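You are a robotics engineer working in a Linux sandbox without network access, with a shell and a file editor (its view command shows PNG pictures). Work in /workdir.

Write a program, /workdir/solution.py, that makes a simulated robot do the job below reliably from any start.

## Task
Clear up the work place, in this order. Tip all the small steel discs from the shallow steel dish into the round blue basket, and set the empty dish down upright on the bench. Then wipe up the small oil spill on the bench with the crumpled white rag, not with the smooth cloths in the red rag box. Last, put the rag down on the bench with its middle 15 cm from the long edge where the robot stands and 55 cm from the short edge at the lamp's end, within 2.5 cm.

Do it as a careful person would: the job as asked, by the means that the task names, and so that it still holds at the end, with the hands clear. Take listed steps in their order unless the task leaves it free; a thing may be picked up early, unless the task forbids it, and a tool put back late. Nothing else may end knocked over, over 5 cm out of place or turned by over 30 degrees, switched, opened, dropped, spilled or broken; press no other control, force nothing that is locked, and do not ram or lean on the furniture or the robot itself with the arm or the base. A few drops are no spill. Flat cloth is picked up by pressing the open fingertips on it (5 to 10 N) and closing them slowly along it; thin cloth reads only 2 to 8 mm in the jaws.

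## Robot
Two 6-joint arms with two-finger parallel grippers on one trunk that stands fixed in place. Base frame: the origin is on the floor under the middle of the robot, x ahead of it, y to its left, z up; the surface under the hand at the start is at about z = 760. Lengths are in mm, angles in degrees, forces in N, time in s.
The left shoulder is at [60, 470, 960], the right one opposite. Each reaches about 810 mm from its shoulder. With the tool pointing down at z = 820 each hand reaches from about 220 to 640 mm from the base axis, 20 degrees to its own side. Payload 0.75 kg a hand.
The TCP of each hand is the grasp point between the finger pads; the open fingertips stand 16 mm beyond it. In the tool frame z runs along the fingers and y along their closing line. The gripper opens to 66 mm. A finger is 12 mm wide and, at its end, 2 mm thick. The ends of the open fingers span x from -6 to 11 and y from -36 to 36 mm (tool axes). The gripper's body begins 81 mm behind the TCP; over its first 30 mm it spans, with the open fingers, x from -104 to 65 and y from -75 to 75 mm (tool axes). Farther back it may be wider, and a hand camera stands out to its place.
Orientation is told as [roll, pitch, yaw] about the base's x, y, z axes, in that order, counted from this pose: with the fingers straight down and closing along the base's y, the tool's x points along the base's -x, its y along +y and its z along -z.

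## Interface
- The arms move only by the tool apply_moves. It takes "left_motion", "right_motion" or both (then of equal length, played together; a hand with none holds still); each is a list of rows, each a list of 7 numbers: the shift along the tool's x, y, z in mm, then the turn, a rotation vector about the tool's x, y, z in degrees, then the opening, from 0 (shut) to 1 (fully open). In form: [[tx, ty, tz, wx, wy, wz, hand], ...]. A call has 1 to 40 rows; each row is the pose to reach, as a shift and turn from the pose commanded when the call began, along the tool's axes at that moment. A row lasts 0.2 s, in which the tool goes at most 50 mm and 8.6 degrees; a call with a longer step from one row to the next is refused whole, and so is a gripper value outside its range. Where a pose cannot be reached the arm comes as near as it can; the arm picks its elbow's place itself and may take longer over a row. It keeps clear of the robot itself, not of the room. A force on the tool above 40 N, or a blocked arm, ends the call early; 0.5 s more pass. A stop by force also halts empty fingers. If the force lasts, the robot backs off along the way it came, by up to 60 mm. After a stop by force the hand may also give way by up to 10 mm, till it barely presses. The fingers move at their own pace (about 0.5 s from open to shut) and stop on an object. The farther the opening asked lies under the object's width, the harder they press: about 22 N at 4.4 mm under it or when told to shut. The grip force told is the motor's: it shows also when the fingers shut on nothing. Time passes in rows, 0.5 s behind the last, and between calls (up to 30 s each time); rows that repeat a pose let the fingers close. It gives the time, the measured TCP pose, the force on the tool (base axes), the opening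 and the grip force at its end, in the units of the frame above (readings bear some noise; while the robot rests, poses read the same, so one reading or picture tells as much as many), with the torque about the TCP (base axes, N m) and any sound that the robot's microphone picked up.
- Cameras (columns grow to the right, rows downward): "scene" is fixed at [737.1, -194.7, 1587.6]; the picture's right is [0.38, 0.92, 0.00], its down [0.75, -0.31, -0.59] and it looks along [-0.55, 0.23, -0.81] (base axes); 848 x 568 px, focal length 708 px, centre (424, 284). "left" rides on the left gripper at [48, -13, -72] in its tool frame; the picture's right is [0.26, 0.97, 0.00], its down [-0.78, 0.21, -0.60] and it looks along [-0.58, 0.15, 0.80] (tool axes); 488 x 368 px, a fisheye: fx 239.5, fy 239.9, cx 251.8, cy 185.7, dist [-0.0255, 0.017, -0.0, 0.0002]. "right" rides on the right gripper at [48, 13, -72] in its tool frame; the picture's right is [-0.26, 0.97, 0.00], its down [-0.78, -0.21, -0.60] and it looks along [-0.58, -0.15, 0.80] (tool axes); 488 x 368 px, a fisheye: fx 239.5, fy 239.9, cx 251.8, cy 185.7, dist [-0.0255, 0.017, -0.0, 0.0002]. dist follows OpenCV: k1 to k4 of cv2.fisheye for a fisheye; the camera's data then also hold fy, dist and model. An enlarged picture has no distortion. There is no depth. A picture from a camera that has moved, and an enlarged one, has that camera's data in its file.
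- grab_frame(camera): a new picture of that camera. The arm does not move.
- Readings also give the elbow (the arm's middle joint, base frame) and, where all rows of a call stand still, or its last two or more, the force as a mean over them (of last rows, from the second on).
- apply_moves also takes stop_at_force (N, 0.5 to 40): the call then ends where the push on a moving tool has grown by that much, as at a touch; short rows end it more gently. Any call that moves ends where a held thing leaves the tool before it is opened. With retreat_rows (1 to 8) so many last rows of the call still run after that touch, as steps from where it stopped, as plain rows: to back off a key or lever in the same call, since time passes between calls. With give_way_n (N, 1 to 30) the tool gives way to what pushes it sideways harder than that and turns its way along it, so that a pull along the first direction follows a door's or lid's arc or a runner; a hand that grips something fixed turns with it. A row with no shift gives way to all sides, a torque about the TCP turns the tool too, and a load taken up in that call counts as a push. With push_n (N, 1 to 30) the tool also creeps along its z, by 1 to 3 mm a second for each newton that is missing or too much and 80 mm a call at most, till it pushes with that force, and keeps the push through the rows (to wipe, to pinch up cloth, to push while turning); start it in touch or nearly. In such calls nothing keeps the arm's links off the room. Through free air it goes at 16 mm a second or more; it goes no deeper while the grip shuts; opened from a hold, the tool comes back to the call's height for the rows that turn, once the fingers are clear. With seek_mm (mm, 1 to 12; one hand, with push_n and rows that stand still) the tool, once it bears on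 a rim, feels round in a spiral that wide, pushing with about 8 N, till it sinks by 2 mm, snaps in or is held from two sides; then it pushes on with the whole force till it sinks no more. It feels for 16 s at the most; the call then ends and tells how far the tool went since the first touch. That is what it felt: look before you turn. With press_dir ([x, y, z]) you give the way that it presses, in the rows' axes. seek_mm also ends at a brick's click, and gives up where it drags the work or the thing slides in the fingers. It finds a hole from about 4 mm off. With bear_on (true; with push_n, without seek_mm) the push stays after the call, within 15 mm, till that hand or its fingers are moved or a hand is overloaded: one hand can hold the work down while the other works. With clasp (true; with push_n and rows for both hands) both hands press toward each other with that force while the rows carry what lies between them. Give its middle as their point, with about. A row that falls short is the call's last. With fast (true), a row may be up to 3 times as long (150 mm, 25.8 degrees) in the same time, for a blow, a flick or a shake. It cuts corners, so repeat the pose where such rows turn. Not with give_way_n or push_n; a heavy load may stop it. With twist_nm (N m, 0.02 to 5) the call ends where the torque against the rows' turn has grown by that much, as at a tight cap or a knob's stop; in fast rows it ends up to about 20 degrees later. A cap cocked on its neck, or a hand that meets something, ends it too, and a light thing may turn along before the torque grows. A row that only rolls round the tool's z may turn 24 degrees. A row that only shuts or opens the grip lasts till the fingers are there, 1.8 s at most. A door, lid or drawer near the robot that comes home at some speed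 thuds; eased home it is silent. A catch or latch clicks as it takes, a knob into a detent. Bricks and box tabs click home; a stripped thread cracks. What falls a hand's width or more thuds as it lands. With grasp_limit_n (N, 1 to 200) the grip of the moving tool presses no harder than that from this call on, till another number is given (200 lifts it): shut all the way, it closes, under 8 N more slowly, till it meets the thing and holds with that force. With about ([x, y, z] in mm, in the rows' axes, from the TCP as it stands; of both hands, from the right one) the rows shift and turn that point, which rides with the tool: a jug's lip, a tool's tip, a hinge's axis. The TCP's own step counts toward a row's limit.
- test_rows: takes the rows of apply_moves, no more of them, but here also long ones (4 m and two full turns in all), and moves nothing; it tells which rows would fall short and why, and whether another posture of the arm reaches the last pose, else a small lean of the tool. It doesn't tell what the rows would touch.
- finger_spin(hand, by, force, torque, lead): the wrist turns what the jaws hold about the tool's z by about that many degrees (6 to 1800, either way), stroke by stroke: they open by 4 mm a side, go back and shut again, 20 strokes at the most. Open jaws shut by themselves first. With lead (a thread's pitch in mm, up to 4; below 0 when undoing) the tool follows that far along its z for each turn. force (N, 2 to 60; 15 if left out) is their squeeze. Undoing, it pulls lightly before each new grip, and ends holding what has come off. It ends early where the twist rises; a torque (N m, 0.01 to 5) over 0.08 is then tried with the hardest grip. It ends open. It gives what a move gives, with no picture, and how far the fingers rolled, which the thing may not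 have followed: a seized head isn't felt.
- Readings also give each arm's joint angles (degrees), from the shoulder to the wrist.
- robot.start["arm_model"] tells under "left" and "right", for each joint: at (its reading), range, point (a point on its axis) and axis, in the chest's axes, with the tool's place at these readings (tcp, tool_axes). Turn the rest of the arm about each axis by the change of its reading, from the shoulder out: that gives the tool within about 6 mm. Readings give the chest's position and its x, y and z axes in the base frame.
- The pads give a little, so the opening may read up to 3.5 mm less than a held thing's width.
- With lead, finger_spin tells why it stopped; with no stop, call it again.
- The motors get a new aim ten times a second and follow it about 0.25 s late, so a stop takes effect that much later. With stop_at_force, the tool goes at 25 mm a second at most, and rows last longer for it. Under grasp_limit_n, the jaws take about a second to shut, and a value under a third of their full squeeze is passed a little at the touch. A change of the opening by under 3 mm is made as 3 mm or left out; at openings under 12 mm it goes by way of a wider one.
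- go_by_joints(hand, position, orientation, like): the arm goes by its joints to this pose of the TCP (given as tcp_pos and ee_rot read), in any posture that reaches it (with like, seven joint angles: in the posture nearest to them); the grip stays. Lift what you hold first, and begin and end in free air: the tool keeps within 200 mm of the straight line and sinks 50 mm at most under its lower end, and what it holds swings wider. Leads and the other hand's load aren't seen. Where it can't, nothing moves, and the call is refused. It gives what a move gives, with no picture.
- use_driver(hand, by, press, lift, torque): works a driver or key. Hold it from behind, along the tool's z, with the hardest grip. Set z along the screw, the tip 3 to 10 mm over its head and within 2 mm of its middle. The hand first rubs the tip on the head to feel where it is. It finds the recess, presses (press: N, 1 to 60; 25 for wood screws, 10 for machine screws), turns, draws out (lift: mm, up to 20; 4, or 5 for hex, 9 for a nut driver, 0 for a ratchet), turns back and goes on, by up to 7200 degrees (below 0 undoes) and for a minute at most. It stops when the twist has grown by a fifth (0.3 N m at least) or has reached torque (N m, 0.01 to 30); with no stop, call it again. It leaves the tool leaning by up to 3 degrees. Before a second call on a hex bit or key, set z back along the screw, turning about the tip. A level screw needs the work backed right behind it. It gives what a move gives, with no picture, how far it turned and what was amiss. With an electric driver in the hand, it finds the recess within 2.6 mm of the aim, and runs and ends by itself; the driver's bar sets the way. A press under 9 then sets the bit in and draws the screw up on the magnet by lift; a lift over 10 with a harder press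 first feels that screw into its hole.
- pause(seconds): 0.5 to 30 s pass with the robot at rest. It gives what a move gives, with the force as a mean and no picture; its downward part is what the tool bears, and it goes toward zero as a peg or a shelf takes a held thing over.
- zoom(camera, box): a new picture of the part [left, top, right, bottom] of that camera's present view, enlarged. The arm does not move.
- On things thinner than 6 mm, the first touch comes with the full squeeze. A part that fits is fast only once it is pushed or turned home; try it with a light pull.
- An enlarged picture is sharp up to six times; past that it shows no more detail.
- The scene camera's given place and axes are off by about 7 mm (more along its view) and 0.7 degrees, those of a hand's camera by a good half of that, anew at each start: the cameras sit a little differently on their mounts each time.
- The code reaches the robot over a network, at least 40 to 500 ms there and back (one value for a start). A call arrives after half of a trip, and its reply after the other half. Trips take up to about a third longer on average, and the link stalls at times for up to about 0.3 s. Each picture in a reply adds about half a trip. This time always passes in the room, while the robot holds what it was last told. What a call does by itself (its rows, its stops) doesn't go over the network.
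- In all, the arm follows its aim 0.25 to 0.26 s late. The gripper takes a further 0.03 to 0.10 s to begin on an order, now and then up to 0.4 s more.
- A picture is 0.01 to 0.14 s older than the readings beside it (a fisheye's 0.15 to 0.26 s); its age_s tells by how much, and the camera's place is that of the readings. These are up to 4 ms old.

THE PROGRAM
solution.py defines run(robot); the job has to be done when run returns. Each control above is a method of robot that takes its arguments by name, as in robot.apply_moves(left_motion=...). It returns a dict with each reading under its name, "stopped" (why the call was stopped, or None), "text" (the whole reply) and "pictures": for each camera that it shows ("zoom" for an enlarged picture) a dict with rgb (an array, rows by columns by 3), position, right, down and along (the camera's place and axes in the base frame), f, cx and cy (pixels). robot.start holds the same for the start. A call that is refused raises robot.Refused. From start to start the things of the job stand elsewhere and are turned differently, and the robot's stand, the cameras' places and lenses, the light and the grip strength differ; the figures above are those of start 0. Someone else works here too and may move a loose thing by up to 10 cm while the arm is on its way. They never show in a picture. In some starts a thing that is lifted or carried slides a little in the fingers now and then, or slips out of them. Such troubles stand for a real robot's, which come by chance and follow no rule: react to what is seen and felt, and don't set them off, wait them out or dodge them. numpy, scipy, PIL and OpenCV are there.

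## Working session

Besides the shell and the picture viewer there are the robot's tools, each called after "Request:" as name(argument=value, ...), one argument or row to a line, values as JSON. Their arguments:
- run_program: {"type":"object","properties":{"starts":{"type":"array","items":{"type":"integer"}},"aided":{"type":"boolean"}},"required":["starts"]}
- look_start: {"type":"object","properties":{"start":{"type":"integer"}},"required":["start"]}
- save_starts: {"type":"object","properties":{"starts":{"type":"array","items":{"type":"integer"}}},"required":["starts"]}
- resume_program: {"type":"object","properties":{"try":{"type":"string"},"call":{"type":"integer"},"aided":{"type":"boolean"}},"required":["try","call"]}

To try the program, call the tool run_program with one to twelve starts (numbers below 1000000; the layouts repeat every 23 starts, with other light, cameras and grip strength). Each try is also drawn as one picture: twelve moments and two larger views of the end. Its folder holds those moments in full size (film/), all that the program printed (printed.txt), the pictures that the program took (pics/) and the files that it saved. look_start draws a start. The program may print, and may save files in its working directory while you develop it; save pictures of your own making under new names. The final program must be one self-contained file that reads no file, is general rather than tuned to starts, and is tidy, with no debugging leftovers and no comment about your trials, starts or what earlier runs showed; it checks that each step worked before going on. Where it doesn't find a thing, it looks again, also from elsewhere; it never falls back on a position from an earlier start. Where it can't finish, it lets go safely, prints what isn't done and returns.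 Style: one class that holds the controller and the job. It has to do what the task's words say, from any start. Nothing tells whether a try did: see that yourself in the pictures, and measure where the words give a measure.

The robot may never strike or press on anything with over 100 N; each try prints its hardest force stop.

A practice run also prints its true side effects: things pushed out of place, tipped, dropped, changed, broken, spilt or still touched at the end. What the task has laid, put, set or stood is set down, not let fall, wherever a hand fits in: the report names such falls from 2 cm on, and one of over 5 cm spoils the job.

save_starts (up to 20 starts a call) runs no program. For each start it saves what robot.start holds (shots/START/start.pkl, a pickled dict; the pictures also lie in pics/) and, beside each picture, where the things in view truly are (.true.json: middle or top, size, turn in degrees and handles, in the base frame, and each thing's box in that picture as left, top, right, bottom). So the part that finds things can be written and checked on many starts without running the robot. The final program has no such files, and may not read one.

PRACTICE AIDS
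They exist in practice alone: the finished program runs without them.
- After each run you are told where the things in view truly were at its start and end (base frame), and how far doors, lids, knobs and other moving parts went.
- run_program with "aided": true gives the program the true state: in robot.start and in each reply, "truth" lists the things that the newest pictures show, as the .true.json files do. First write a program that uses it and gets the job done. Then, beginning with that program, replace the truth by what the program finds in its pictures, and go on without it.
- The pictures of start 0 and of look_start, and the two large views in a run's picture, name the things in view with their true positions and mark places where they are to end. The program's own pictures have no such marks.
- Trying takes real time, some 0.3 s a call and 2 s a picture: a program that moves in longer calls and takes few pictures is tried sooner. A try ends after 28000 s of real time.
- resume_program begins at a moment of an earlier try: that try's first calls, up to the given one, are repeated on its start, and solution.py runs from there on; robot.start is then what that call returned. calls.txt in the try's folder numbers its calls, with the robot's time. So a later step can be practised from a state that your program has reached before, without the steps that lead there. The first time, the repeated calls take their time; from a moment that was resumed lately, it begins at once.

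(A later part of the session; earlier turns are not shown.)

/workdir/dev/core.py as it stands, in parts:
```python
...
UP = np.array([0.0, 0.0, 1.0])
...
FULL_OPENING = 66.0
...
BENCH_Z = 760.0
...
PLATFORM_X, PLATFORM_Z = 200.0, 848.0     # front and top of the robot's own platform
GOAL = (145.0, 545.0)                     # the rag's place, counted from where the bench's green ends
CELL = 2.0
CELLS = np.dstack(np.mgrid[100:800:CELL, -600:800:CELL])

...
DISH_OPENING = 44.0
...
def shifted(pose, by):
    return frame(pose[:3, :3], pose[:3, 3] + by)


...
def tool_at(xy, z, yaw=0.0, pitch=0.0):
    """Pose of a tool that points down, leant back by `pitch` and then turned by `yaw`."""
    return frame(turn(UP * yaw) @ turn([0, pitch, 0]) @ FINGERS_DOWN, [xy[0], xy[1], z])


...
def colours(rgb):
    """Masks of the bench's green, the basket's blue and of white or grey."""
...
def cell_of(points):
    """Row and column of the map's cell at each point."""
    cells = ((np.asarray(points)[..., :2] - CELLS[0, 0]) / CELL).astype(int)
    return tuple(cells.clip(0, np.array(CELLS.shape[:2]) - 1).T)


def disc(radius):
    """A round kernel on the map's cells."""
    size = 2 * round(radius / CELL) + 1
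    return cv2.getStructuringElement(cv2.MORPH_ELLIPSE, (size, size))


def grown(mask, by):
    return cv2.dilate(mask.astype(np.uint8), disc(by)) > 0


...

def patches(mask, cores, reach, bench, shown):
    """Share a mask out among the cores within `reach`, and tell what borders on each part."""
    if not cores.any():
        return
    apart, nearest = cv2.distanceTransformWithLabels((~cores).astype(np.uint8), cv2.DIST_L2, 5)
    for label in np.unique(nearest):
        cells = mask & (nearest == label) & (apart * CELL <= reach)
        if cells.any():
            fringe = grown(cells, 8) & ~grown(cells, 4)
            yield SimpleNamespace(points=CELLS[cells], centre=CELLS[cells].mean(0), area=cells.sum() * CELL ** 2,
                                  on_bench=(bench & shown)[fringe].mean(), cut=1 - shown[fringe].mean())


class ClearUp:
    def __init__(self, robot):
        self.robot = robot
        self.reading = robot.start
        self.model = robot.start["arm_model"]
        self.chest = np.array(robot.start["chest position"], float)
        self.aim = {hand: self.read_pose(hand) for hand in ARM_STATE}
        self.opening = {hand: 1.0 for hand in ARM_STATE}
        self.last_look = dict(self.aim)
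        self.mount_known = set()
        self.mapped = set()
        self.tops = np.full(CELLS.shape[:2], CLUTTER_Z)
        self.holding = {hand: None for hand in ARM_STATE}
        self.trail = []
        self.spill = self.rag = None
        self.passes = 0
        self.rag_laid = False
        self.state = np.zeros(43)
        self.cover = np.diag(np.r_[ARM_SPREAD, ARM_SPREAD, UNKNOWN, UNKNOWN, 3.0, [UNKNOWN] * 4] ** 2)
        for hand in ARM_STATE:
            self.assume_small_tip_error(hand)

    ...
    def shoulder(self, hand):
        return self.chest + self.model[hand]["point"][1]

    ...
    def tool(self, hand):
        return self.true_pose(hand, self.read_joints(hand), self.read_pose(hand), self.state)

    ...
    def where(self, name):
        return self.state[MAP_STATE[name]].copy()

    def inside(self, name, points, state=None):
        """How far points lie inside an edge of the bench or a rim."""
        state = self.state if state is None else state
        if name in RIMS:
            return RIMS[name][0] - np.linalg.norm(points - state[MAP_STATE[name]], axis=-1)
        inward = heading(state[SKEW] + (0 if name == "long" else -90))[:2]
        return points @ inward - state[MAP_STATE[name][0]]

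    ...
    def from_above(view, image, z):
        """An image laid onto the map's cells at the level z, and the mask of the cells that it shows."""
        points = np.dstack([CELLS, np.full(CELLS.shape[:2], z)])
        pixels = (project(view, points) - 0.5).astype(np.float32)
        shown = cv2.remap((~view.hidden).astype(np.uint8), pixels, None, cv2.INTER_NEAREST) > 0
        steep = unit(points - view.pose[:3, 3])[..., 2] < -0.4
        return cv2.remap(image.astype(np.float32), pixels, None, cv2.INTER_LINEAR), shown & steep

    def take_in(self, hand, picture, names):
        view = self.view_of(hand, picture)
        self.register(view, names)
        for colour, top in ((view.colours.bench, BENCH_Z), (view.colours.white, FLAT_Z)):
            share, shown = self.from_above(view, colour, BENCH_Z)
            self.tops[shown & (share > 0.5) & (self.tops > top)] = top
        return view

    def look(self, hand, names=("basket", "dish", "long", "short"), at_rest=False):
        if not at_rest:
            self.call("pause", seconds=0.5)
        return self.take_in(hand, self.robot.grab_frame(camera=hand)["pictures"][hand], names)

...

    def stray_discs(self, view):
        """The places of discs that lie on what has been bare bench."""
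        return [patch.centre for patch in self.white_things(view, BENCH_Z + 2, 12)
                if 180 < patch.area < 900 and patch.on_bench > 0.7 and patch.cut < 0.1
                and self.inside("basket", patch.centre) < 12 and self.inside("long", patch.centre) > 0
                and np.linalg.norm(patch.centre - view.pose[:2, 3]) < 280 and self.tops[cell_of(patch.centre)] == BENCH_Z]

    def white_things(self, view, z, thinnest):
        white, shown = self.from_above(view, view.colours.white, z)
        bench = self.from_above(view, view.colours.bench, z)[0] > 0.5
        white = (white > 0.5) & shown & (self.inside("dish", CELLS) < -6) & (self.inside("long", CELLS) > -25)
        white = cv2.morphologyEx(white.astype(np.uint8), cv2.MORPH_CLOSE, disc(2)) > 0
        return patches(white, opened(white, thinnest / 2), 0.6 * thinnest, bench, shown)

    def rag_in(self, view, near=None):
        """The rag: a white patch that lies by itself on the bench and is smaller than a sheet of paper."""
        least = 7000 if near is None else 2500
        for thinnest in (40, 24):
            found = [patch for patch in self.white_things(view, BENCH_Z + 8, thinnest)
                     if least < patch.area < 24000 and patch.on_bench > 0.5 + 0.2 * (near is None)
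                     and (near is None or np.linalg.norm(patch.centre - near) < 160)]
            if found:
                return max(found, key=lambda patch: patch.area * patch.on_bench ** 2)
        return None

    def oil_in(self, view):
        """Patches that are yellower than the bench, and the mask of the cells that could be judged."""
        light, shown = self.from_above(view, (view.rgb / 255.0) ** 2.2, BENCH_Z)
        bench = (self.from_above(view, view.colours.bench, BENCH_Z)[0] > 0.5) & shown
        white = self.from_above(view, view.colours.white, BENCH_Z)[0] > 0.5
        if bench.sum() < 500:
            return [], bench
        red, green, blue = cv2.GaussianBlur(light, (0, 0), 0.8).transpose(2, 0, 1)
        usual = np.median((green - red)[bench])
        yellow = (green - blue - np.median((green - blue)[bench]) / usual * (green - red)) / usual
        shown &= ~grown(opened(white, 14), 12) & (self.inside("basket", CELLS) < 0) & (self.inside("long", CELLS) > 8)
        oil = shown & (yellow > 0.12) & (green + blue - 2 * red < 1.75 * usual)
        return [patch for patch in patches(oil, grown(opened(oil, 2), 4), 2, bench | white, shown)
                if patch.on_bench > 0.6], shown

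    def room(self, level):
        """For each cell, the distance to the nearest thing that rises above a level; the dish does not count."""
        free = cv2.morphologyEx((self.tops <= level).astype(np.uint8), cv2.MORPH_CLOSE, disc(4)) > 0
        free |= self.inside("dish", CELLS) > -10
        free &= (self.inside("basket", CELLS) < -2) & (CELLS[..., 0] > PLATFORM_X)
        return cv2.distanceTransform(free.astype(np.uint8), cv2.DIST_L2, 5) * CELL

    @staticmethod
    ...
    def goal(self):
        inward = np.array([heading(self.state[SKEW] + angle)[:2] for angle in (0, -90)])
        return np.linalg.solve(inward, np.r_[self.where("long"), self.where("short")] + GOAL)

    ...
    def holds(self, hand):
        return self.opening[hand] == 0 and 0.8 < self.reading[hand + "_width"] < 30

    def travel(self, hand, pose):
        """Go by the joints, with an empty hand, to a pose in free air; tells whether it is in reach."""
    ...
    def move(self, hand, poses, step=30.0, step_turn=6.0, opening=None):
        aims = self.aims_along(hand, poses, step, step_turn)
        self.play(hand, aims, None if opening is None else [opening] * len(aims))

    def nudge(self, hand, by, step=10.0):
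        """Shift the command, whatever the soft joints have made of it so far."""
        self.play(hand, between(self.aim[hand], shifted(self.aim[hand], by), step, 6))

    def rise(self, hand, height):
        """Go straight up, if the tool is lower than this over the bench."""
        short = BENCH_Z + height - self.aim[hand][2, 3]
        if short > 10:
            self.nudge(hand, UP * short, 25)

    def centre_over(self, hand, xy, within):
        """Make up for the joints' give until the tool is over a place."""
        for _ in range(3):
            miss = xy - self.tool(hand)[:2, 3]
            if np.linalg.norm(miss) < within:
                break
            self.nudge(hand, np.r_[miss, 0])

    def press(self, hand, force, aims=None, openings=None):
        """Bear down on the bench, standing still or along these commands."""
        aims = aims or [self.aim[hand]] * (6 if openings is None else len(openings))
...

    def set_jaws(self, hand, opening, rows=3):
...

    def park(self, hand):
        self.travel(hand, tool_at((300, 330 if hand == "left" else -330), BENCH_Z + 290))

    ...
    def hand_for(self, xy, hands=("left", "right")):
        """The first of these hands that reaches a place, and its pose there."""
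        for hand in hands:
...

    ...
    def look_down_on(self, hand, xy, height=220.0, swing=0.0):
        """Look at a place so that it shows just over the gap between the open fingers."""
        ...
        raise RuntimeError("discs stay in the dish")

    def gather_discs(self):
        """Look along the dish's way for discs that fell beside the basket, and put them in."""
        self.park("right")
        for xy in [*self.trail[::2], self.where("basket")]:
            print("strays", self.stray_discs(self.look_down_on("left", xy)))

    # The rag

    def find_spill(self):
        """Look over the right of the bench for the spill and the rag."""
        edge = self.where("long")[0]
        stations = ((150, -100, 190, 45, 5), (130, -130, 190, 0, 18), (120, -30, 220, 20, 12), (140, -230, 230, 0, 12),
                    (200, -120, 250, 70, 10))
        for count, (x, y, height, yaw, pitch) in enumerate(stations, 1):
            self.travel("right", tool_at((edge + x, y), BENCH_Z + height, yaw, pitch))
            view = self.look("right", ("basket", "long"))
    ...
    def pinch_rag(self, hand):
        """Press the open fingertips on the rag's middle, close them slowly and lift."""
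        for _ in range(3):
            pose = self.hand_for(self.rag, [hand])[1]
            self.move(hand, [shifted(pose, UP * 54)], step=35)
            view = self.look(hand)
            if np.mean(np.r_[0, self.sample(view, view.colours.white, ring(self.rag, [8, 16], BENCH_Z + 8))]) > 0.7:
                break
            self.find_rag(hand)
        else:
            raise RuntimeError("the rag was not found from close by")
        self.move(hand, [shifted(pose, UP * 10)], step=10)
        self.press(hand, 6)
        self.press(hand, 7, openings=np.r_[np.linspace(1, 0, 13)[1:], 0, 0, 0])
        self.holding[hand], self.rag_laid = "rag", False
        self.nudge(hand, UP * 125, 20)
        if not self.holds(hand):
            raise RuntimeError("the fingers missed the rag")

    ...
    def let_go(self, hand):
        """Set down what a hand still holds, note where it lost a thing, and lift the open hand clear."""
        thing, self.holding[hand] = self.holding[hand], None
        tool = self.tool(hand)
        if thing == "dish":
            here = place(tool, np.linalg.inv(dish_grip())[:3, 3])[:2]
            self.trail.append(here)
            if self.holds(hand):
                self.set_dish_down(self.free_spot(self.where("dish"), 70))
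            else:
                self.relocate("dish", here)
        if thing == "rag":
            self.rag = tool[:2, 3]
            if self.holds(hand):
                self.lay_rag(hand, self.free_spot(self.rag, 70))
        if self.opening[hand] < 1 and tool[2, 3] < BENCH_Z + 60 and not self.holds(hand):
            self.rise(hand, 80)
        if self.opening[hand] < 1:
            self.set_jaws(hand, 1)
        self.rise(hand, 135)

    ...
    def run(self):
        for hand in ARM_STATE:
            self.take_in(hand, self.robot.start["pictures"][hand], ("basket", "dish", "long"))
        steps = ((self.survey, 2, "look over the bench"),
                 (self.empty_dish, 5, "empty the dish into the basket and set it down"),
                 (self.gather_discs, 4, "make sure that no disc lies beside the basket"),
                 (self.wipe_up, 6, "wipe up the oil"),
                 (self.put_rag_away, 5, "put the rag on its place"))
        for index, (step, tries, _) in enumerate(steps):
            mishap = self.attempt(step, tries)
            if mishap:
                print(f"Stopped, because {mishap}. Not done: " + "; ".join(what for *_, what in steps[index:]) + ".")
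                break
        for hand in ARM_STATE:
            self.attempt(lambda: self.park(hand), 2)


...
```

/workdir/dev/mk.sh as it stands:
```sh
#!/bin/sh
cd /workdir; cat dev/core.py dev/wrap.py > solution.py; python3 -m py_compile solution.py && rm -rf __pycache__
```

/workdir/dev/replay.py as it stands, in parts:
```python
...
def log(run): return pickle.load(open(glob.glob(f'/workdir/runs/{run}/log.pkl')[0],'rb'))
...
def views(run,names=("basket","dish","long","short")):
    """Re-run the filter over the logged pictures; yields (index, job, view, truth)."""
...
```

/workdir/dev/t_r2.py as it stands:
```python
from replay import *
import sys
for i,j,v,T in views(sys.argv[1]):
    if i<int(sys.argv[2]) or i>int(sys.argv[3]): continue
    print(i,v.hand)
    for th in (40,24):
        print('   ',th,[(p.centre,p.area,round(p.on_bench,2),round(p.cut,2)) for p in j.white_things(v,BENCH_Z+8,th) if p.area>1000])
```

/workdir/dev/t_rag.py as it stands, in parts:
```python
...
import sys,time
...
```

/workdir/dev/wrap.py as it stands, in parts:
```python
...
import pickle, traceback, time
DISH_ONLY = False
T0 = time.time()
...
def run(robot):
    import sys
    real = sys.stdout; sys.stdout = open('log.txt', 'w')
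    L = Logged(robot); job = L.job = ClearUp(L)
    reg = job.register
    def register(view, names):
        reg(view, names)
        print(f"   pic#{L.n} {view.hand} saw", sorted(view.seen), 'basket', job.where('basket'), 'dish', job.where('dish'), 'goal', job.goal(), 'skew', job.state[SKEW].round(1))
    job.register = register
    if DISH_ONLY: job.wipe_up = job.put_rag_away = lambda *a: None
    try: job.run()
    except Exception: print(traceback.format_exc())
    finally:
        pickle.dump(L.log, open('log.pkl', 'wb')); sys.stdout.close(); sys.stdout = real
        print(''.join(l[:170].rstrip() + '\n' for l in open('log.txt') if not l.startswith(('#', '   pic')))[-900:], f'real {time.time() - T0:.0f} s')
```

View /workdir/dev/t.png

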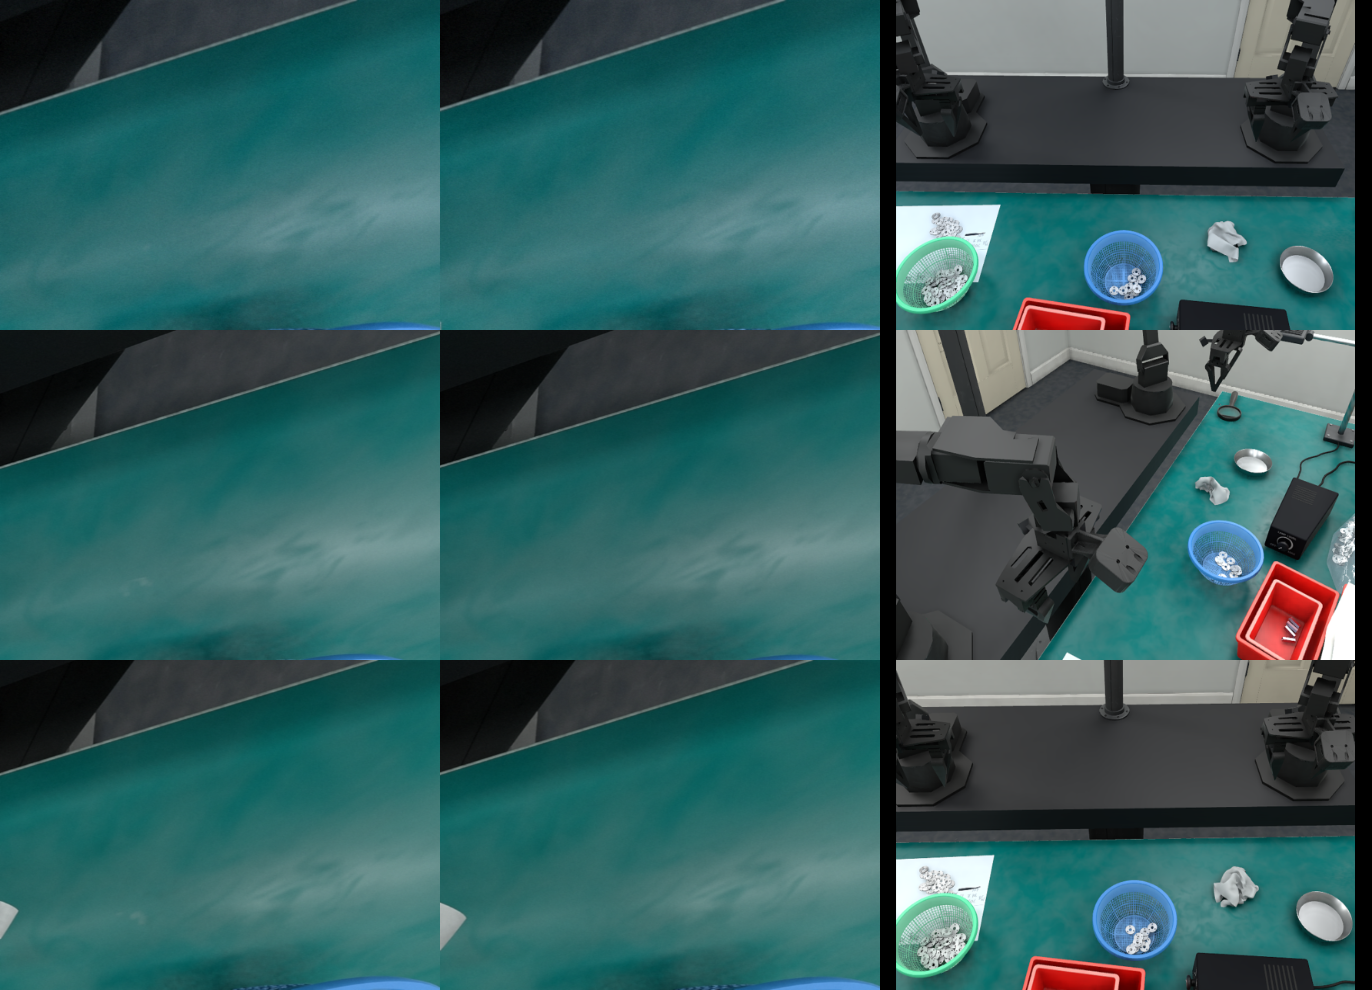

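```bash
cd /workdir/dev && python3 - <<'E'
s=open('core.py').read()
def rep(a,b,n=1):
    global s
    assert s.count(a)>=1,a
    assert n is None or s.count(a)==n,(a,s.count(a))
    s=s.replace(a,b)
rep('''def patches(mask, cores''','''def closed(mask, by):
    return cv2.morphologyEx(mask.astype(np.uint8), cv2.MORPH_CLOSE, disc(by)) > 0


def depth_in(mask):
    """For each cell, the distance to the nearest cell outside the mask."""
    return cv2.distanceTransform(mask.astype(np.uint8), cv2.DIST_L2, 5) * CELL


def patches(mask, cores''')
rep('''        self.trail = []
''','''        self.paper = np.zeros(CELLS.shape[:2], bool)
        self.trail = []
''')
a=s.index('    def stray_discs(self'); b=s.index('    def oil_in(self')
s=s[:a]+'''    def stray_discs(self, view):
        """The places of discs that lie on what has been bare bench."""
        return [patch.centre for patch in self.white_things(view, BENCH_Z + 2, 12)
                if 150 < patch.area < 1200 and patch.on_bench > 0.3 and patch.cut < 0.1
                and self.inside("basket", patch.centre) < 12 and self.inside("long", patch.centre) > 0
                and np.linalg.norm(patch.centre - view.pose[:2, 3]) < 280
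                and self.tops[cell_of(patch.centre)] == BENCH_Z]

    def white_things(self, view, z, thinnest, known=False):
        """White patches, parted wherever they are thinner than `thinnest`; `known` cells count as bench."""
        white, shown = self.from_above(view, view.colours.white, z)
        bench = (self.from_above(view, view.colours.bench, z)[0] > 0.5) | known
        white = (white > 0.5) & shown & (self.inside("dish", CELLS) < -6) & (self.inside("long", CELLS) > -25)
        white = closed(white, 4) & np.logical_not(known)
        return list(patches(white, depth_in(white) >= thinnest / 2, 1.1 * thinnest, bench, shown))

    def rag_in(self, view, near=None):
        """The rag: a white patch on the bench that is smaller than a sheet of paper, which it may overlap."""
        least, bare = (7000, 0.7) if near is None else (2000, 0.5)
        for thinnest, known in ((40, False), (24, False), (64, False), (24, grown(self.paper, 8))):
            things = self.white_things(view, BENCH_Z + 8, thinnest, known)
            found = [patch for patch in things if least < patch.area < LARGEST_RAG and patch.on_bench > bare
                     and (near is None or np.linalg.norm(patch.centre - near) < 160)]
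            if found:
                for patch in things:
                    self.paper[cell_of(patch.points)] |= patch.area > LARGEST_RAG
                return max(found, key=lambda patch: patch.area * patch.on_bench ** 2)
        return None

'''+s[b:]
rep('''        free = cv2.morphologyEx((self.tops <= level).astype(np.uint8), cv2.MORPH_CLOSE, disc(4)) > 0
        free |= self.inside("dish", CELLS) > -10
        free &= (self.inside("basket", CELLS) < -2) & (CELLS[..., 0] > PLATFORM_X)
        return cv2.distanceTransform(free.astype(np.uint8), cv2.DIST_L2, 5) * CELL
''','''        free = closed(self.tops <= level, 4) | (self.inside("dish", CELLS) > -10)
        return depth_in(free & (self.inside("basket", CELLS) < -2) & (CELLS[..., 0] > PLATFORM_X))
''')
rep('''CELL = 2.0
''','''LARGEST_RAG = 24000.0                     # square millimetres
CELL = 2.0
''')
rep('''        self.press(hand, 7, openings=np.r_[np.linspace(1, 0, 13)[1:], 0, 0, 0])
        self.holding[hand], self.rag_laid = "rag", False
''','''        self.holding[hand], self.rag_laid = "rag", False
        self.close_along_bench(hand, 7)
''')
rep('''    def park(self, hand):
''','''    def close_along_bench(self, hand, force):
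        """Shut the fingers slowly while they bear down, and go on when a fold escapes them on the way."""
        for tries_left in range(6, -1, -1):
            opening = self.reading[hand + "_width"] / FULL_OPENING
            try:
                return self.press(hand, force, openings=np.r_[np.arange(opening, 0, -1 / 12)[1:], 0, 0, 0, 0])
            except RuntimeError as error:
                if "left the tool" not in str(error) or not tries_left:
                    raise

    def park(self, hand):
''')
a=s.index('    def gather_discs(self'); b=s.index('    # The rag\n')
s=s[:a]+'''    def fetch_disc(self, xy):
        """Take a disc from the bench by its edges, if a close look confirms it, and lay it into the basket."""
        hand, pose = self.hand_for(xy)
        self.park("right" if hand == "left" else "left")
        self.travel(hand, shifted(pose, UP * 130))
        self.move(hand, [shifted(pose, UP * 45)], step=15, opening=DISH_OPENING / FULL_OPENING)
        discs = self.stray_discs(self.look(hand, ("basket", "long")))
        nearest = min(discs, key=lambda disc: np.linalg.norm(disc - xy), default=None)
        if nearest is not None and np.linalg.norm(nearest - xy) < 20:
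            self.nudge(hand, shifted(pose, [*(nearest - xy), 8])[:3, 3] - self.tool(hand)[:3, 3], step=8)
            self.centre_over(hand, pose[:2, 3] + nearest - xy, 3)
            self.press(hand, 2)
            self.close_along_bench(hand, 2)
            self.holding[hand] = "disc"
            self.nudge(hand, UP * 120, 20)
            if self.holds(hand):
                self.drop_disc(hand)
        self.let_go(hand)

    def drop_disc(self, hand):
        """Let go of the held disc just over the basket's floor."""
        away = self.where("basket") - self.shoulder(hand)[:2]
        low = tool_at(self.where("basket"), BENCH_Z + 45, np.degrees(np.arctan2(away[1], away[0])))
        self.rise(hand, 130)
        self.move(hand, [shifted(low, UP * 90), low], step=20)
        self.set_jaws(hand, 0.5)
        self.holding[hand] = None
        self.rise(hand, 135)

    def gather_discs(self):
        """Look along the dish's way for discs that fell beside the basket, and put them in."""
        self.park("right")
        for xy in [*self.trail[::2], self.where("basket")]:
            for _ in range(16):
                discs = self.stray_discs(self.look_down_on("left", xy))
                if not discs:
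                    break
                self.fetch_disc(max(discs, key=lambda disc: np.linalg.norm(disc - np.mean(discs, 0))))
            else:
                raise RuntimeError("discs stay beside the basket")

'''+s[b:]
rep('''        if self.opening[hand] < 1 and tool[2, 3] < BENCH_Z + 60 and not self.holds(hand):
''','''        if thing == "disc" and self.holds(hand):
            self.drop_disc(hand)
        if self.opening[hand] < 1 and tool[2, 3] < BENCH_Z + 60 and not self.holds(hand):
''')
rep('''            self.take_in(hand, self.robot.start["pictures"][hand], ("basket", "dish", "long"))
''','''            self.rag_in(self.take_in(hand, self.robot.start["pictures"][hand], ("basket", "dish", "long")))
''')
open('core.py','w').write(s)
E
python3 t_rag.py | cut -c1-150; python3 t_r2.py 015_start28 70 80 | cut -c1-400
```

```text
0 (array([ 311.9, -197.4]), np.float64(16900.0), np.float64(0.89), np.float64(0.0)) [(array([292.1, -52.4]), np.float64(2212.0), np.float64(1.0))] 0.3
1 (array([ 317.6, -196.3]), np.float64(16680.0), np.float64(0.88), np.float64(0.0)) [(array([296.3, -54.5]), np.float64(2216.0), np.float64(1.0))] 0.3
2 (array([ 309.3, -192.6]), np.float64(16916.0), np.float64(0.81), np.float64(0.08)) [(array([292.6, -48.4]), np.float64(2172.0), np.float64(1.0))] 0.
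3 None [(array([293.7, -51.4]), np.float64(2176.0), np.float64(1.0))] 0.54
4 None [(array([294.8, -51.6]), np.float64(2136.0), np.float64(1.0))] 0.48
5 (array([ 311.1, -198. ]), np.float64(17272.0), np.float64(0.88), np.float64(0.0)) [(array([292. , -52.2]), np.float64(2212.0), np.float64(1.0))] 0.4
6 (array([ 311.8, -195.3]), np.float64(16748.0), np.float64(0.88), np.float64(0.0)) [(array([292.8, -51.3]), np.float64(2180.0), np.float64(1.0))] 0.4
7 (array([ 310.1, -194.1]), np.float64(16960.0), np.float64(0.88), np.float64(0.0)) [(array([292.4, -49.9]), np.float64(2228.0), np.float64(1.0))] 0.4
8 (array([ 310.4, -194.4]), np.float64(16936.0), np.float64(0.85), np.float64(0.04)) [(array([291.8, -49.6]), np.float64(2196.0), np.float64(1.0))] 0.
9 (array([ 308. , -190.3]), np.float64(14936.0), np.float64(0.77), np.float64(0.17)) [(array([293.9, -51.9]), np.float64(2200.0), np.float64(1.0))] 0.
10 (array([ 309.9, -199.4]), np.float64(16716.0), np.float64(0.77), np.float64(0.13)) [(array([294.5, -56.5]), np.float64(2280.0), np.float64(1.0))] 0
11 (array([ 308.2, -192.1]), np.float64(16784.0), np.float64(0.9), np.float64(0.0)) [(array([291.8, -48.8]), np.float64(2200.0), np.float64(1.0)), (ar
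12 (array([ 303.1, -177.9]), np.float64(12356.0), np.float64(0.76), np.float64(0.23)) [(array([295.5, -50.2]), np.float64(2076.0), np.float64(1.0))] 0
13 (array([ 756.7, -157.1]), np.float64(17188.0), np.float64(0.89), np.float64(0.0)) [(array([736.6, -12.8]), np.float64(2228.0), np.float64(1.0))] 0.
14 (array([ 313.2, -192.1]), np.float64(16904.0), np.float64(0.88), np.float64(0.01)) [(array([294.3, -47.7]), np.float64(2192.0), np.float64(1.0))] 0
15 (array([ 325.6, -201.4]), np.float64(17528.0), np.float64(0.81), np.float64(0.15)) [(array([300.6, -58.1]), np.float64(2204.0), np.float64(1.0)), (
16 None [(array([295.4, -56.3]), np.float64(2220.0), np.float64(1.0)), (array([ 789.3, -201.8]), np.float64(2276.0), np.float64(0.65))] 0.52
17 (array([ 313.1, -194.5]), np.float64(16752.0), np.float64(0.88), np.float64(0.0)) [(array([294.6, -51.8]), np.float64(2112.0), np.float64(1.0))] 0.
18 (array([ 307.3, -184.4]), np.float64(14712.0), np.float64(0.85), np.float64(0.15)) [(array([294.2, -48.2]), np.float64(2156.0), np.float64(1.0)), (
19 (array([ 313.6, -196.7]), np.float64(17168.0), np.float64(0.82), np.float64(0.07)) [(array([293.8, -52.6]), np.float64(2268.0), np.float64(1.0))] 0
20 (array([ 311.6, -194. ]), np.float64(16604.0), np.float64(0.89), np.float64(0.0)) [(array([293.3, -50.8]), np.float64(2212.0), np.float64(1.0))] 0.
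21 None [(array([291.8, -49.7]), np.float64(2228.0), np.float64(1.0))] 0.51
22 None [(array([291.6, -47.3]), np.float64(2244.0), np.float64(1.0))] 0.53
23 (array([ 308.1, -194. ]), np.float64(17044.0), np.float64(0.88), np.float64(0.0)) [(array([290.9, -49. ]), np.float64(2176.0), np.float64(1.0))] 0.
24 None [(array([295.3, -53.1]), np.float64(2156.0), np.float64(1.0)), (array([ 786.7, -207.5]), np.float64(1736.0), np.float64(0.68))] 0.52
25 None [(array([293.6, -50.7]), np.float64(2176.0), np.float64(1.0))] 0.53
26 None [(array([294.1, -52.7]), np.float64(2212.0), np.float64(1.0))] 0.49
27 (array([ 321.1, -196.1]), np.float64(17596.0), np.float64(0.83), np.float64(0.08)) [(array([297.8, -50.6]), np.float64(2160.0), np.float64(1.0)), (
28 (array([ 308.6, -192.2]), np.float64(17036.0), np.float64(0.88), np.float64(0.0)) [(array([291.4, -47.7]), np.float64(2204.0), np.float64(1.0))] 0.
29 (array([ 310. , -194.4]), np.float64(16752.0), np.float64(0.88), np.float64(0.0)) [(array([292. , -50.6]), np.float64(2192.0), np.float64(1.0))] 0.
30 (array([ 313.6, -195.7]), np.float64(17088.0), np.float64(0.89), np.float64(0.0)) [(array([294.2, -51.6]), np.float64(2192.0), np.float64(1.0)), (a
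31 (array([ 306.5, -192.5]), np.float64(16720.0), np.float64(0.9), np.float64(0.0)) [(array([290.6, -47.5]), np.float64(2188.0), np.float64(1.0))] 0.4
32 (array([ 313.3, -196. ]), np.float64(17028.0), np.float64(0.82), np.float64(0.11)) [(array([293.6, -52.8]), np.float64(2292.0), np.float64(1.0)), (
33 (array([ 308.2, -206.4]), np.float64(15248.0), np.float64(0.72), np.float64(0.22)) [(array([296.2, -65.2]), np.float64(2284.0), np.float64(1.0))] 0
34 (array([ 305.9, -191.4]), np.float64(17196.0), np.float64(0.87), np.float64(0.0)) [(array([291. , -46.9]), np.float64(2184.0), np.float64(1.0))] 0.
35 None [(array([299.4, -50.7]), np.float64(2032.0), np.float64(1.0))] 0.5
36 (array([ 312.6, -194.5]), np.float64(16684.0), np.float64(0.9), np.float64(0.0)) [(array([293.5, -50.9]), np.float64(2188.0), np.float64(1.0))] 0.4
37 (array([ 316.6, -189.4]), np.float64(16640.0), np.float64(0.86), np.float64(0.02)) [(array([295.7, -47.1]), np.float64(2072.0), np.float64(1.0))] 0
38 (array([ 323.6, -197.4]), np.float64(16900.0), np.float64(0.85), np.float64(0.14)) [(array([300.1, -56.2]), np.float64(2184.0), np.float64(1.0)), (
39 None [(array([294.5, -52.7]), np.float64(2212.0), np.float64(1.0))] 0.51
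72 right
    40 [(array([ 312.2, -191.6]), np.float64(17012.0), np.float64(0.85), np.float64(0.07)), (array([ 354.8, -394.4]), np.float64(41904.0), np.float64(0.55), np.float64(0.41)), (array([ 475.2, -353.1]), np.float64(3420.0), np.float64(0.7), np.float64(0.3)), (array([686.2, 159.1]), np.float64(6060.0), np.float64(0.1), np.float64(0.37)), (array([788.8, -30.3]), np.float64(1448.0), np.float64(0.0), np
    24 [(array([ 342.5, -335.8]), np.float64(58916.0), np.float64(0.7), np.float64(0.3)), (array([ 475.2, -353.1]), np.float64(3420.0), np.float64(0.7), np.float64(0.3)), (array([ 670.2, -592.9]), np.float64(1356.0), np.float64(0.53), np.float64(0.04)), (array([686.4, 159.1]), np.float64(6064.0), np.float64(0.09), np.float64(0.38)), (array([ 687.9, -520.5]), np.float64(2076.0), np.float64(0.51), n
75 right
    40 [(array([ 313. , -192.7]), np.float64(17108.0), np.float64(0.94), np.float64(0.0)), (array([ 343.8, -329.3]), np.float64(16660.0), np.float64(0.61), np.float64(0.31)), (array([410.8, 414.7]), np.float64(4704.0), np.float64(0.51), np.float64(0.38)), (array([ 469.1, -340.4]), np.float64(5516.0), np.float64(0.99), np.float64(0.0))]
    24 [(array([ 328.4, -260.5]), np.float64(33848.0), np.float64(0.81), np.float64(0.18)), (array([410.8, 414.7]), np.float64(4704.0), np.float64(0.51), np.float64(0.38)), (array([ 469.1, -340.4]), np.float64(5516.0), np.float64(0.99), np.float64(0.0)), (array([ 771.9, -261.2]), np.float64(2384.0), np.float64(0.4), np.float64(0.0))]
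78 right
    40 [(array([ 319.2, -191.1]), np.float64(15644.0), np.float64(0.7), np.float64(0.22)), (array([ 382.2, -402.6]), np.float64(24916.0), np.float64(0.52), np.float64(0.43)), (array([ 467.5, -340.7]), np.float64(5628.0), np.float64(0.89), np.float64(0.0)), (array([ 668.1, -591. ]), np.float64(1732.0), np.float64(0.69), np.float64(0.0)), (array([730. , 204.9]), np.float64(19936.0), np.float64(0.05)
    24 [(array([ 357.9, -321. ]), np.float64(40576.0), np.float64(0.62), np.float64(0.38)), (array([ 467.7, -341. ]), np.float64(5604.0), np.float64(0.92), np.float64(0.0)), (array([ 668.7, -591.1]), np.float64(1752.0), np.float64(0.74), np.float64(0.0)), (array([730.2, 205.4]), np.float64(19812.0), np.float64(0.03), np.float64(0.46)), (array([ 683.9, -510.7]), np.float64(2504.0), np.float64(0.51)
```

```bash
cd /workdir/dev && python3 - <<'E'
s=open('core.py').read()
a=s.index('    def rag_in(self'); b=s.index('    def oil_in(self')
s=s[:a]+'''    def rag_in(self, view, near=None):
        """The rag: a white patch on the bench that is smaller than a sheet of paper.

        Near the place where it was, it may also be bunched up or lie partly on paper that was seen before.
        """
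        searches = [(40, False, 7000, 0.7), (64, False, 7000, 0.7)]
        if near is not None:
            searches.append((16, grown(self.paper, 8), 2000, 0.5))
        for thinnest, known, least, bare in searches:
            things = self.white_things(view, BENCH_Z + 8, thinnest, known)
            found = [patch for patch in things if least < patch.area < LARGEST_RAG and patch.on_bench > bare
                     and (near is None or np.linalg.norm(patch.centre - near) < 150)]
            if found:
                for patch in things:
                    self.paper[cell_of(patch.points)] |= patch.area > LARGEST_RAG and known is False
                return max(found, key=lambda patch: patch.area * patch.on_bench ** 2)
        return None

'''+s[b:]
open('core.py','w').write(s)
E
cat > t_r3.py <<'E'
from replay import *
import sys
for run in sys.argv[1:]:
  print(run); L=log(run)
  for i,j,v,T in views(run):
    who=L[i].get('who',[''])
    tr=[t['centre'] for t in (T or []) if t['name']=='white rag'] if isinstance(T,list) else []
    if i==0: j.rag_in(v)
    if not tr or v.dist is None or i==0 or j.opening[v.hand]<1: continue
    tr=np.array(tr[0][:2])
    if np.linalg.norm(tr-v.pose[:2,3])>200: continue
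    r=j.rag_in(v,tr)
    o=np.round((j.where('basket')-[445,40])/50)*50
    print('  ',i,v.hand,int(v.pose[2,3]),tr,None if r is None else (r.centre-tr,int(r.area),float(round(r.on_bench,2)),float(round(r.cut,2))),'goalerr',j.goal()-o-[345,270])
E
python3 t_r3.py 015_start23 015_start25 015_start30 008_start12 009_start19 009_start0 009_start12
```

```text
015_start23
   19 right 1063 [ 313. -197.] (array([-11.3, -14.3]), 13384, 0.77, 0.21) goalerr [-8.1  6.8]
   28 right 1064 [ 313. -197.] (array([-11.8, -12.8]), 13620, 0.77, 0.21) goalerr [-7.3  3. ]
   49 right 1020 [ 313. -197.] (array([-0.2,  3.1]), 12560, 0.67, 0.32) goalerr [-10.1   1.9]
   52 right 1012 [ 313. -197.] (array([-20.9,   4.6]), 15084, 0.76, 0.18) goalerr [-10.2   1.8]
   55 right 1042 [ 313. -197.] (array([-12.6,   1.5]), 16968, 0.92, 0.0) goalerr [-9.   3.3]
   58 right 896 [ 313. -197.] (array([-7.3, -2.4]), 13656, 0.62, 0.38) goalerr [-9.   3.3]
   96 left 1047 [293.  -5.] (array([-12.1,  -9.7]), 8000, 0.92, 0.0) goalerr [-8.9  3.8]
   99 left 896 [293.  -5.] (array([-10.6,  -8.6]), 7708, 0.73, 0.21) goalerr [-8.9  3.8]
   111 left 1042 [338. 282.] (array([-11. ,  -7.5]), 6184, 1.0, 0.0) goalerr [-9.5  4.2]
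015_start25
   19 right 1071 [ 313. -197.] (array([-6.8, -7.7]), 14016, 0.71, 0.19) goalerr [-3.7 -2.3]
   28 right 1072 [ 313. -197.] (array([ -0.4, -32.3]), 19672, 0.68, 0.32) goalerr [-2.4 -4.8]
   49 right 1028 [ 313. -197.] None goalerr [-3.1 -5.8]
   52 right 1023 [ 313. -197.] (array([-14.8,   6.4]), 14500, 0.76, 0.16) goalerr [-2.9 -5.5]
   55 right 1053 [ 313. -197.] (array([-5.4,  2.2]), 16924, 0.92, 0.0) goalerr [-1.7 -3.9]
   58 right 905 [ 313. -197.] (array([-1.1, -1.5]), 13744, 0.66, 0.34) goalerr [-1.7 -3.9]
   96 left 1053 [285.  -7.] (array([-5.3, -5.4]), 7596, 1.0, 0.0) goalerr [-1.8 -3.6]
   99 left 901 [285.  -7.] (array([-5.6, -5.7]), 7296, 0.84, 0.16) goalerr [-1.9 -3.1]
   108 left 1037 [285.  -9.] (array([-6.4, -3.1]), 7716, 1.0, 0.0) goalerr [-2.3 -3.3]
   111 left 902 [285.  -9.] (array([-5.7, -4. ]), 7428, 0.81, 0.19) goalerr [-2.3 -3. ]
   121 left 1037 [274.  -7.] (array([-2.1, -8.8]), 5236, 1.0, 0.0) goalerr [-2.6 -3.3]
   124 left 900 [274.  -7.] (array([-4.5, -9.1]), 5508, 0.89, 0.11) goalerr [-2.6 -3.5]
   136 left 1045 [342. 272.] (array([ 1.2, -6.1]), 4536, 1.0, 0.0) goalerr [-3.  -3.1]
015_start30
   19 right 1071 [ 313. -197.] (array([-10.9,  -6.7]), 13540, 0.79, 0.21) goalerr [-3.4 -7.6]
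   28 right 1071 [ 313. -197.] (array([-11.6,  -5.3]), 13788, 0.79, 0.21) goalerr [-2.3 -7.2]
   49 right 1023 [ 313. -197.] (array([-1.3,  8.6]), 12080, 0.69, 0.31) goalerr [-3.7 -9.5]
   52 right 1020 [ 313. -197.] (array([-21.2,   4.1]), 15188, 0.75, 0.18) goalerr [-3.9 -9.6]
   55 right 1048 [ 313. -197.] (array([-12.1,   2.8]), 17108, 0.92, 0.0) goalerr [-2.8 -8.3]
   58 right 901 [ 313. -197.] (array([-8.5, -0.3]), 13468, 0.63, 0.37) goalerr [-2.8 -8.3]
   96 left 1047 [297. -13.] (array([-13.3,  -1.7]), 6776, 1.0, 0.0) goalerr [-3.3 -8.3]
   99 left 893 [297. -13.] (array([-9.7, -2. ]), 6404, 0.77, 0.23) goalerr [-3.3 -8.3]
   111 left 1043 [346. 266.] (array([-7.7, -4.5]), 6348, 1.0, 0.0) goalerr [-3.6 -8. ]
008_start12
   48 right 1015 [ 413. -197.] (array([ 29.1, -42.9]), 22924, 0.61, 0.38) goalerr [-6.8 -0.1]
   51 right 1017 [ 413. -197.] (array([-8.7, 14.7]), 14460, 0.79, 0.17) goalerr [-6.8 -0.1]
   54 right 1030 [ 413. -197.] None goalerr [-6.2  0.8]
   57 right 1026 [ 413. -197.] None goalerr [-6.1  0.9]
   60 right 1027 [ 413. -197.] None goalerr [-6.  1.]
009_start19
   57 right 1010 [ 363. -147.] (array([1.2, 4.2]), 15340, 0.71, 0.27) goalerr [ 0.6 -6.3]
   60 right 1010 [ 363. -147.] (array([-4.6,  0.2]), 17348, 0.81, 0.13) goalerr [ 0.7 -6.2]
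   63 right 1029 [ 363. -147.] (array([-5. ,  2.4]), 16816, 0.89, 0.04) goalerr [ 1.4 -4.9]
   66 right 889 [ 363. -147.] (array([-1.7, -3.3]), 13356, 0.6, 0.4) goalerr [ 1.4 -4.9]
   120 left 1055 [335.  -7.] (array([-6.8, -0.4]), 7256, 1.0, 0.0) goalerr [ 0.9 -5.3]
   123 left 902 [335.  -7.] (array([-4.3,  1.2]), 6680, 0.71, 0.29) goalerr [ 0.9 -5.3]
   136 left 1047 [404. 321.] (array([ 0. , -3.5]), 5460, 1.0, 0.0) goalerr [ 0.9 -5.3]
009_start0
   49 right 1019 [ 313. -197.] (array([-1.8,  4.6]), 13588, 0.7, 0.3) goalerr [-8.6  0.6]
   52 right 1012 [ 313. -197.] (array([-16.5,   7.4]), 15124, 0.77, 0.17) goalerr [-8.6  0.6]
   55 right 1044 [ 313. -197.] (array([-9.6,  3.1]), 16664, 0.95, 0.0) goalerr [-7.1  1.6]
   58 right 900 [ 313. -197.] (array([-3.9, -1.4]), 13684, 0.66, 0.34) goalerr [-7.1  1.6]
   112 left 1054 [279.  -5.] (array([-6.7, -8.9]), 7224, 0.93, 0.0) goalerr [-7.3  1.6]
   115 left 901 [279.  -5.] (array([-6.3, -7.3]), 6860, 0.72, 0.21) goalerr [-7.3  1.6]
   128 left 1048 [340. 277.] (array([-5.7, -7.7]), 4724, 1.0, 0.0) goalerr [-8.1  1.8]
009_start12
   48 right 1015 [ 413. -197.] (array([ 28.9, -42.7]), 22808, 0.62, 0.38) goalerr [-7.3  1. ]
   51 right 1014 [ 413. -197.] (array([-9.1, 14.6]), 14408, 0.78, 0.17) goalerr [-7.3  1. ]
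   54 right 1041 [ 413. -197.] (array([-5.9,  5.9]), 16588, 0.86, 0.06) goalerr [-6.8  1.4]
   57 right 903 [ 413. -197.] (array([-2.5,  2. ]), 13144, 0.62, 0.38) goalerr [-6.8  1.4]
   111 left 1045 [387. -15.] (array([-13.3,   0.7]), 8616, 1.0, 0.0) goalerr [-7.3  1.7]
   114 left 889 [387. -15.] (array([-12. ,  -1.2]), 8692, 0.76, 0.24) goalerr [-7.3  1.7]
   127 left 1037 [448. 278.] (array([-10.2,   1.5]), 5948, 1.0, 0.0) goalerr [-7.2  1.7]
```

```bash
cd /workdir && python3 - <<'E'
s=open('dev/wrap.py').read()
s=s.replace("DISH_ONLY = False","DISH_ONLY = True\nMISPOUR = True")
s=s.replace("    try: job.run()","""    if MISPOUR:
        pp = job.pour_poses
        job.pour_poses = lambda *a: [shifted(p, [-105, 0, 0]) for p in pp(*a)]
    sd = job.stray_discs
    def stray_discs(v):
        r = sd(v); print('#   strays', np.round(r).tolist()); return r
    job.stray_discs = stray_discs
    try: job.run()""")
open('dev/wrap.py','w').write(s)
E
sh dev/mk.sh
```

```text
(no output)
```

Request:
run_program(
  starts=[28,30],
  aided=true,
)

```text
start 28: the program ran to its end; ended at 190 s after 128 calls; force stops 0; side effects: sample disc is still touched; picture: runs/016_start28/film.png
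truly, at the start (base frame, mm): steel sample dish middle [319.0, 213.0, 772.0], turned 59.0 degrees; blue basket middle [445.0, 40.0, 793.0], turned -90.0 degrees; sample disc middle [325.0, 223.0, 765.0], turned 155.0 degrees; sample disc middle [307.0, 213.0, 765.0], turned 156.0 degrees; sample disc middle [325.0, 202.0, 765.0], turned 121.0 degrees; sample disc middle [336.0, 241.0, 765.0], turned 93.0 degrees; sample disc middle [308.0, 244.0, 765.0], turned 65.0 degrees; sample disc middle [288.0, 223.0, 765.0], turned 105.0 degrees; sample disc middle [292.0, 195.0, 765.0], turned 108.0 degrees; sample disc middle [316.0, 181.0, 765.0], turned 64.0 degrees; sample disc middle [342.0, 190.0, 765.0], turned 65.0 degrees; sample disc middle [351.0, 217.0, 765.0], turned 179.0 degrees; white rag middle [313.0, -197.0, 768.0], its own corners [[227.0, -219.0, 760.0], [348.0, -282.0, 760.0], [387.0, -169.0, 764.0], [282.0, -105.0, 760.0]], 76% lying open; dimmer dial middle [557.0, 136.0, 797.0], turned to 0.0 degrees (shut 0.0, open 270.0); lamp dimmer middle [582.0, 244.0, 794.0], turned -5.0 degrees; passed disc middle [450.0, -310.0, 770.0], turned -61.0 degrees
truly, at the end (base frame, mm): blue basket middle [486.0, 21.0, 797.0], turned -91.0 degrees; sample disc middle [483.0, 28.0, 768.0], turned 105.0 degrees; sample disc middle [464.0, 27.0, 767.0], turned 10.0 degrees; sample disc middle [344.0, 80.0, 761.0], turned 70.0 degrees; sample disc middle [331.0, 89.0, 762.0], turned -148.0 degrees; sample disc middle [370.0, 99.0, 770.0], turned 131.0 degrees; sample disc middle [458.0, 5.0, 766.0], turned -86.0 degrees; sample disc middle [297.0, 330.0, 1028.0], turned -56.0 degrees; sample disc middle [466.0, 48.0, 766.0], turned 99.0 degrees; sample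 disc middle [226.0, 92.0, 761.0], turned 178.0 degrees; white rag middle [313.0, -197.0, 768.0], its own corners [[227.0, -219.0, 760.0], [348.0, -282.0, 760.0], [387.0, -169.0, 764.0], [282.0, -105.0, 760.0]], 76% lying open; steel disc middle [316.0, -377.0, 764.0], turned -14.0 degrees; steel disc middle [320.0, -369.0, 761.0], turned -67.0 degrees; steel disc middle [336.0, -377.0, 764.0], turned 27.0 degrees; steel disc middle [313.0, -390.0, 763.0], turned -11.0 degrees; steel disc middle [303.0, -384.0, 761.0], turned -59.0 degrees
truly, parts that move: dimmer dial turns from 0 (shut) to 270 (open) degrees: 0 at the start, 0 to 0 on the way, 0 at the end
MISHAP gather_discs the left arm cannot reach that far
 real 570 s

start 30: the program ran to its end; ended at 90 s after 47 calls; force stops 0; side effects: none; picture: runs/016_start30/film.png
truly, at the start (base frame, mm): steel sample dish middle [265.0, 200.0, 772.0], turned 116.0 degrees; blue basket middle [445.0, 40.0, 793.0], turned -90.0 degrees; sample disc middle [260.0, 211.0, 765.0], turned -147.0 degrees; sample disc middle [258.0, 190.0, 765.0], turned -147.0 degrees; sample disc middle [277.0, 199.0, 765.0], turned 178.0 degrees; sample disc middle [251.0, 229.0, 765.0], turned 151.0 degrees; sample disc middle [233.0, 207.0, 765.0], turned 123.0 degrees; sample disc middle [240.0, 179.0, 765.0], turned 162.0 degrees; sample disc middle [265.0, 167.0, 765.0], turned 165.0 degrees; sample disc middle [291.0, 180.0, 765.0], turned 122.0 degrees; sample disc middle [297.0, 208.0, 765.0], turned 122.0 degrees; sample disc middle [279.0, 229.0, 765.0], turned -124.0 degrees; white rag middle [313.0, -197.0, 768.0], its own corners [[227.0, -219.0, 760.0], [348.0, -282.0, 760.0], [387.0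, -169.0, 764.0], [282.0, -105.0, 760.0]], 76% lying open; lamp dimmer middle [582.0, 244.0, 794.0], turned -5.0 degrees; dimmer dial middle [557.0, 136.0, 797.0], turned to 0.0 degrees (shut 0.0, open 270.0); small red box middle [594.0, -72.0, 798.0], turned -98.0 degrees
truly, at the end (base frame, mm): steel sample dish middle [423.0, 418.0, 772.0], turned 114.0 degrees; blue basket middle [445.0, 40.0, 793.0], turned -90.0 degrees; sample disc middle [345.0, 75.0, 762.0], turned 47.0 degrees; sample disc middle [362.0, 69.0, 761.0], turned -60.0 degrees; sample disc middle [391.0, 54.0, 761.0], turned 30.0 degrees; sample disc middle [366.0, 42.0, 762.0], turned -24.0 degrees; sample disc middle [346.0, 54.0, 762.0], turned -174.0 degrees; sample disc middle [366.0, 62.0, 764.0], turned -23.0 degrees; sample disc middle [282.0, 52.0, 761.0], turned -22.0 degrees; sample disc middle [372.0, 60.0, 762.0], turned 36.0 degrees; sample disc middle [350.0, 47.0, 761.0], turned -98.0 degrees; white rag middle [313.0, -197.0, 768.0], its own corners [[227.0, -219.0, 760.0], [348.0, -282.0, 760.0], [387.0, -169.0, 764.0], [282.0, -105.0, 760.0]], 76% lying open; steel disc middle [316.0, -377.0, 764.0], turned -14.0 degrees; steel disc middle [336.0, -377.0, 764.0], turned 27.0 degrees; steel disc middle [320.0, -369.0, 761.0], turned -67.0 degrees; steel disc middle [313.0, -390.0, 763.0], turned -11.0 degrees
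truly, parts that move: dimmer dial turns from 0 (shut) to 270 (open) degrees: 0 at the start, 0 to 0 on the way, 0 at the end
 real 284 s
```

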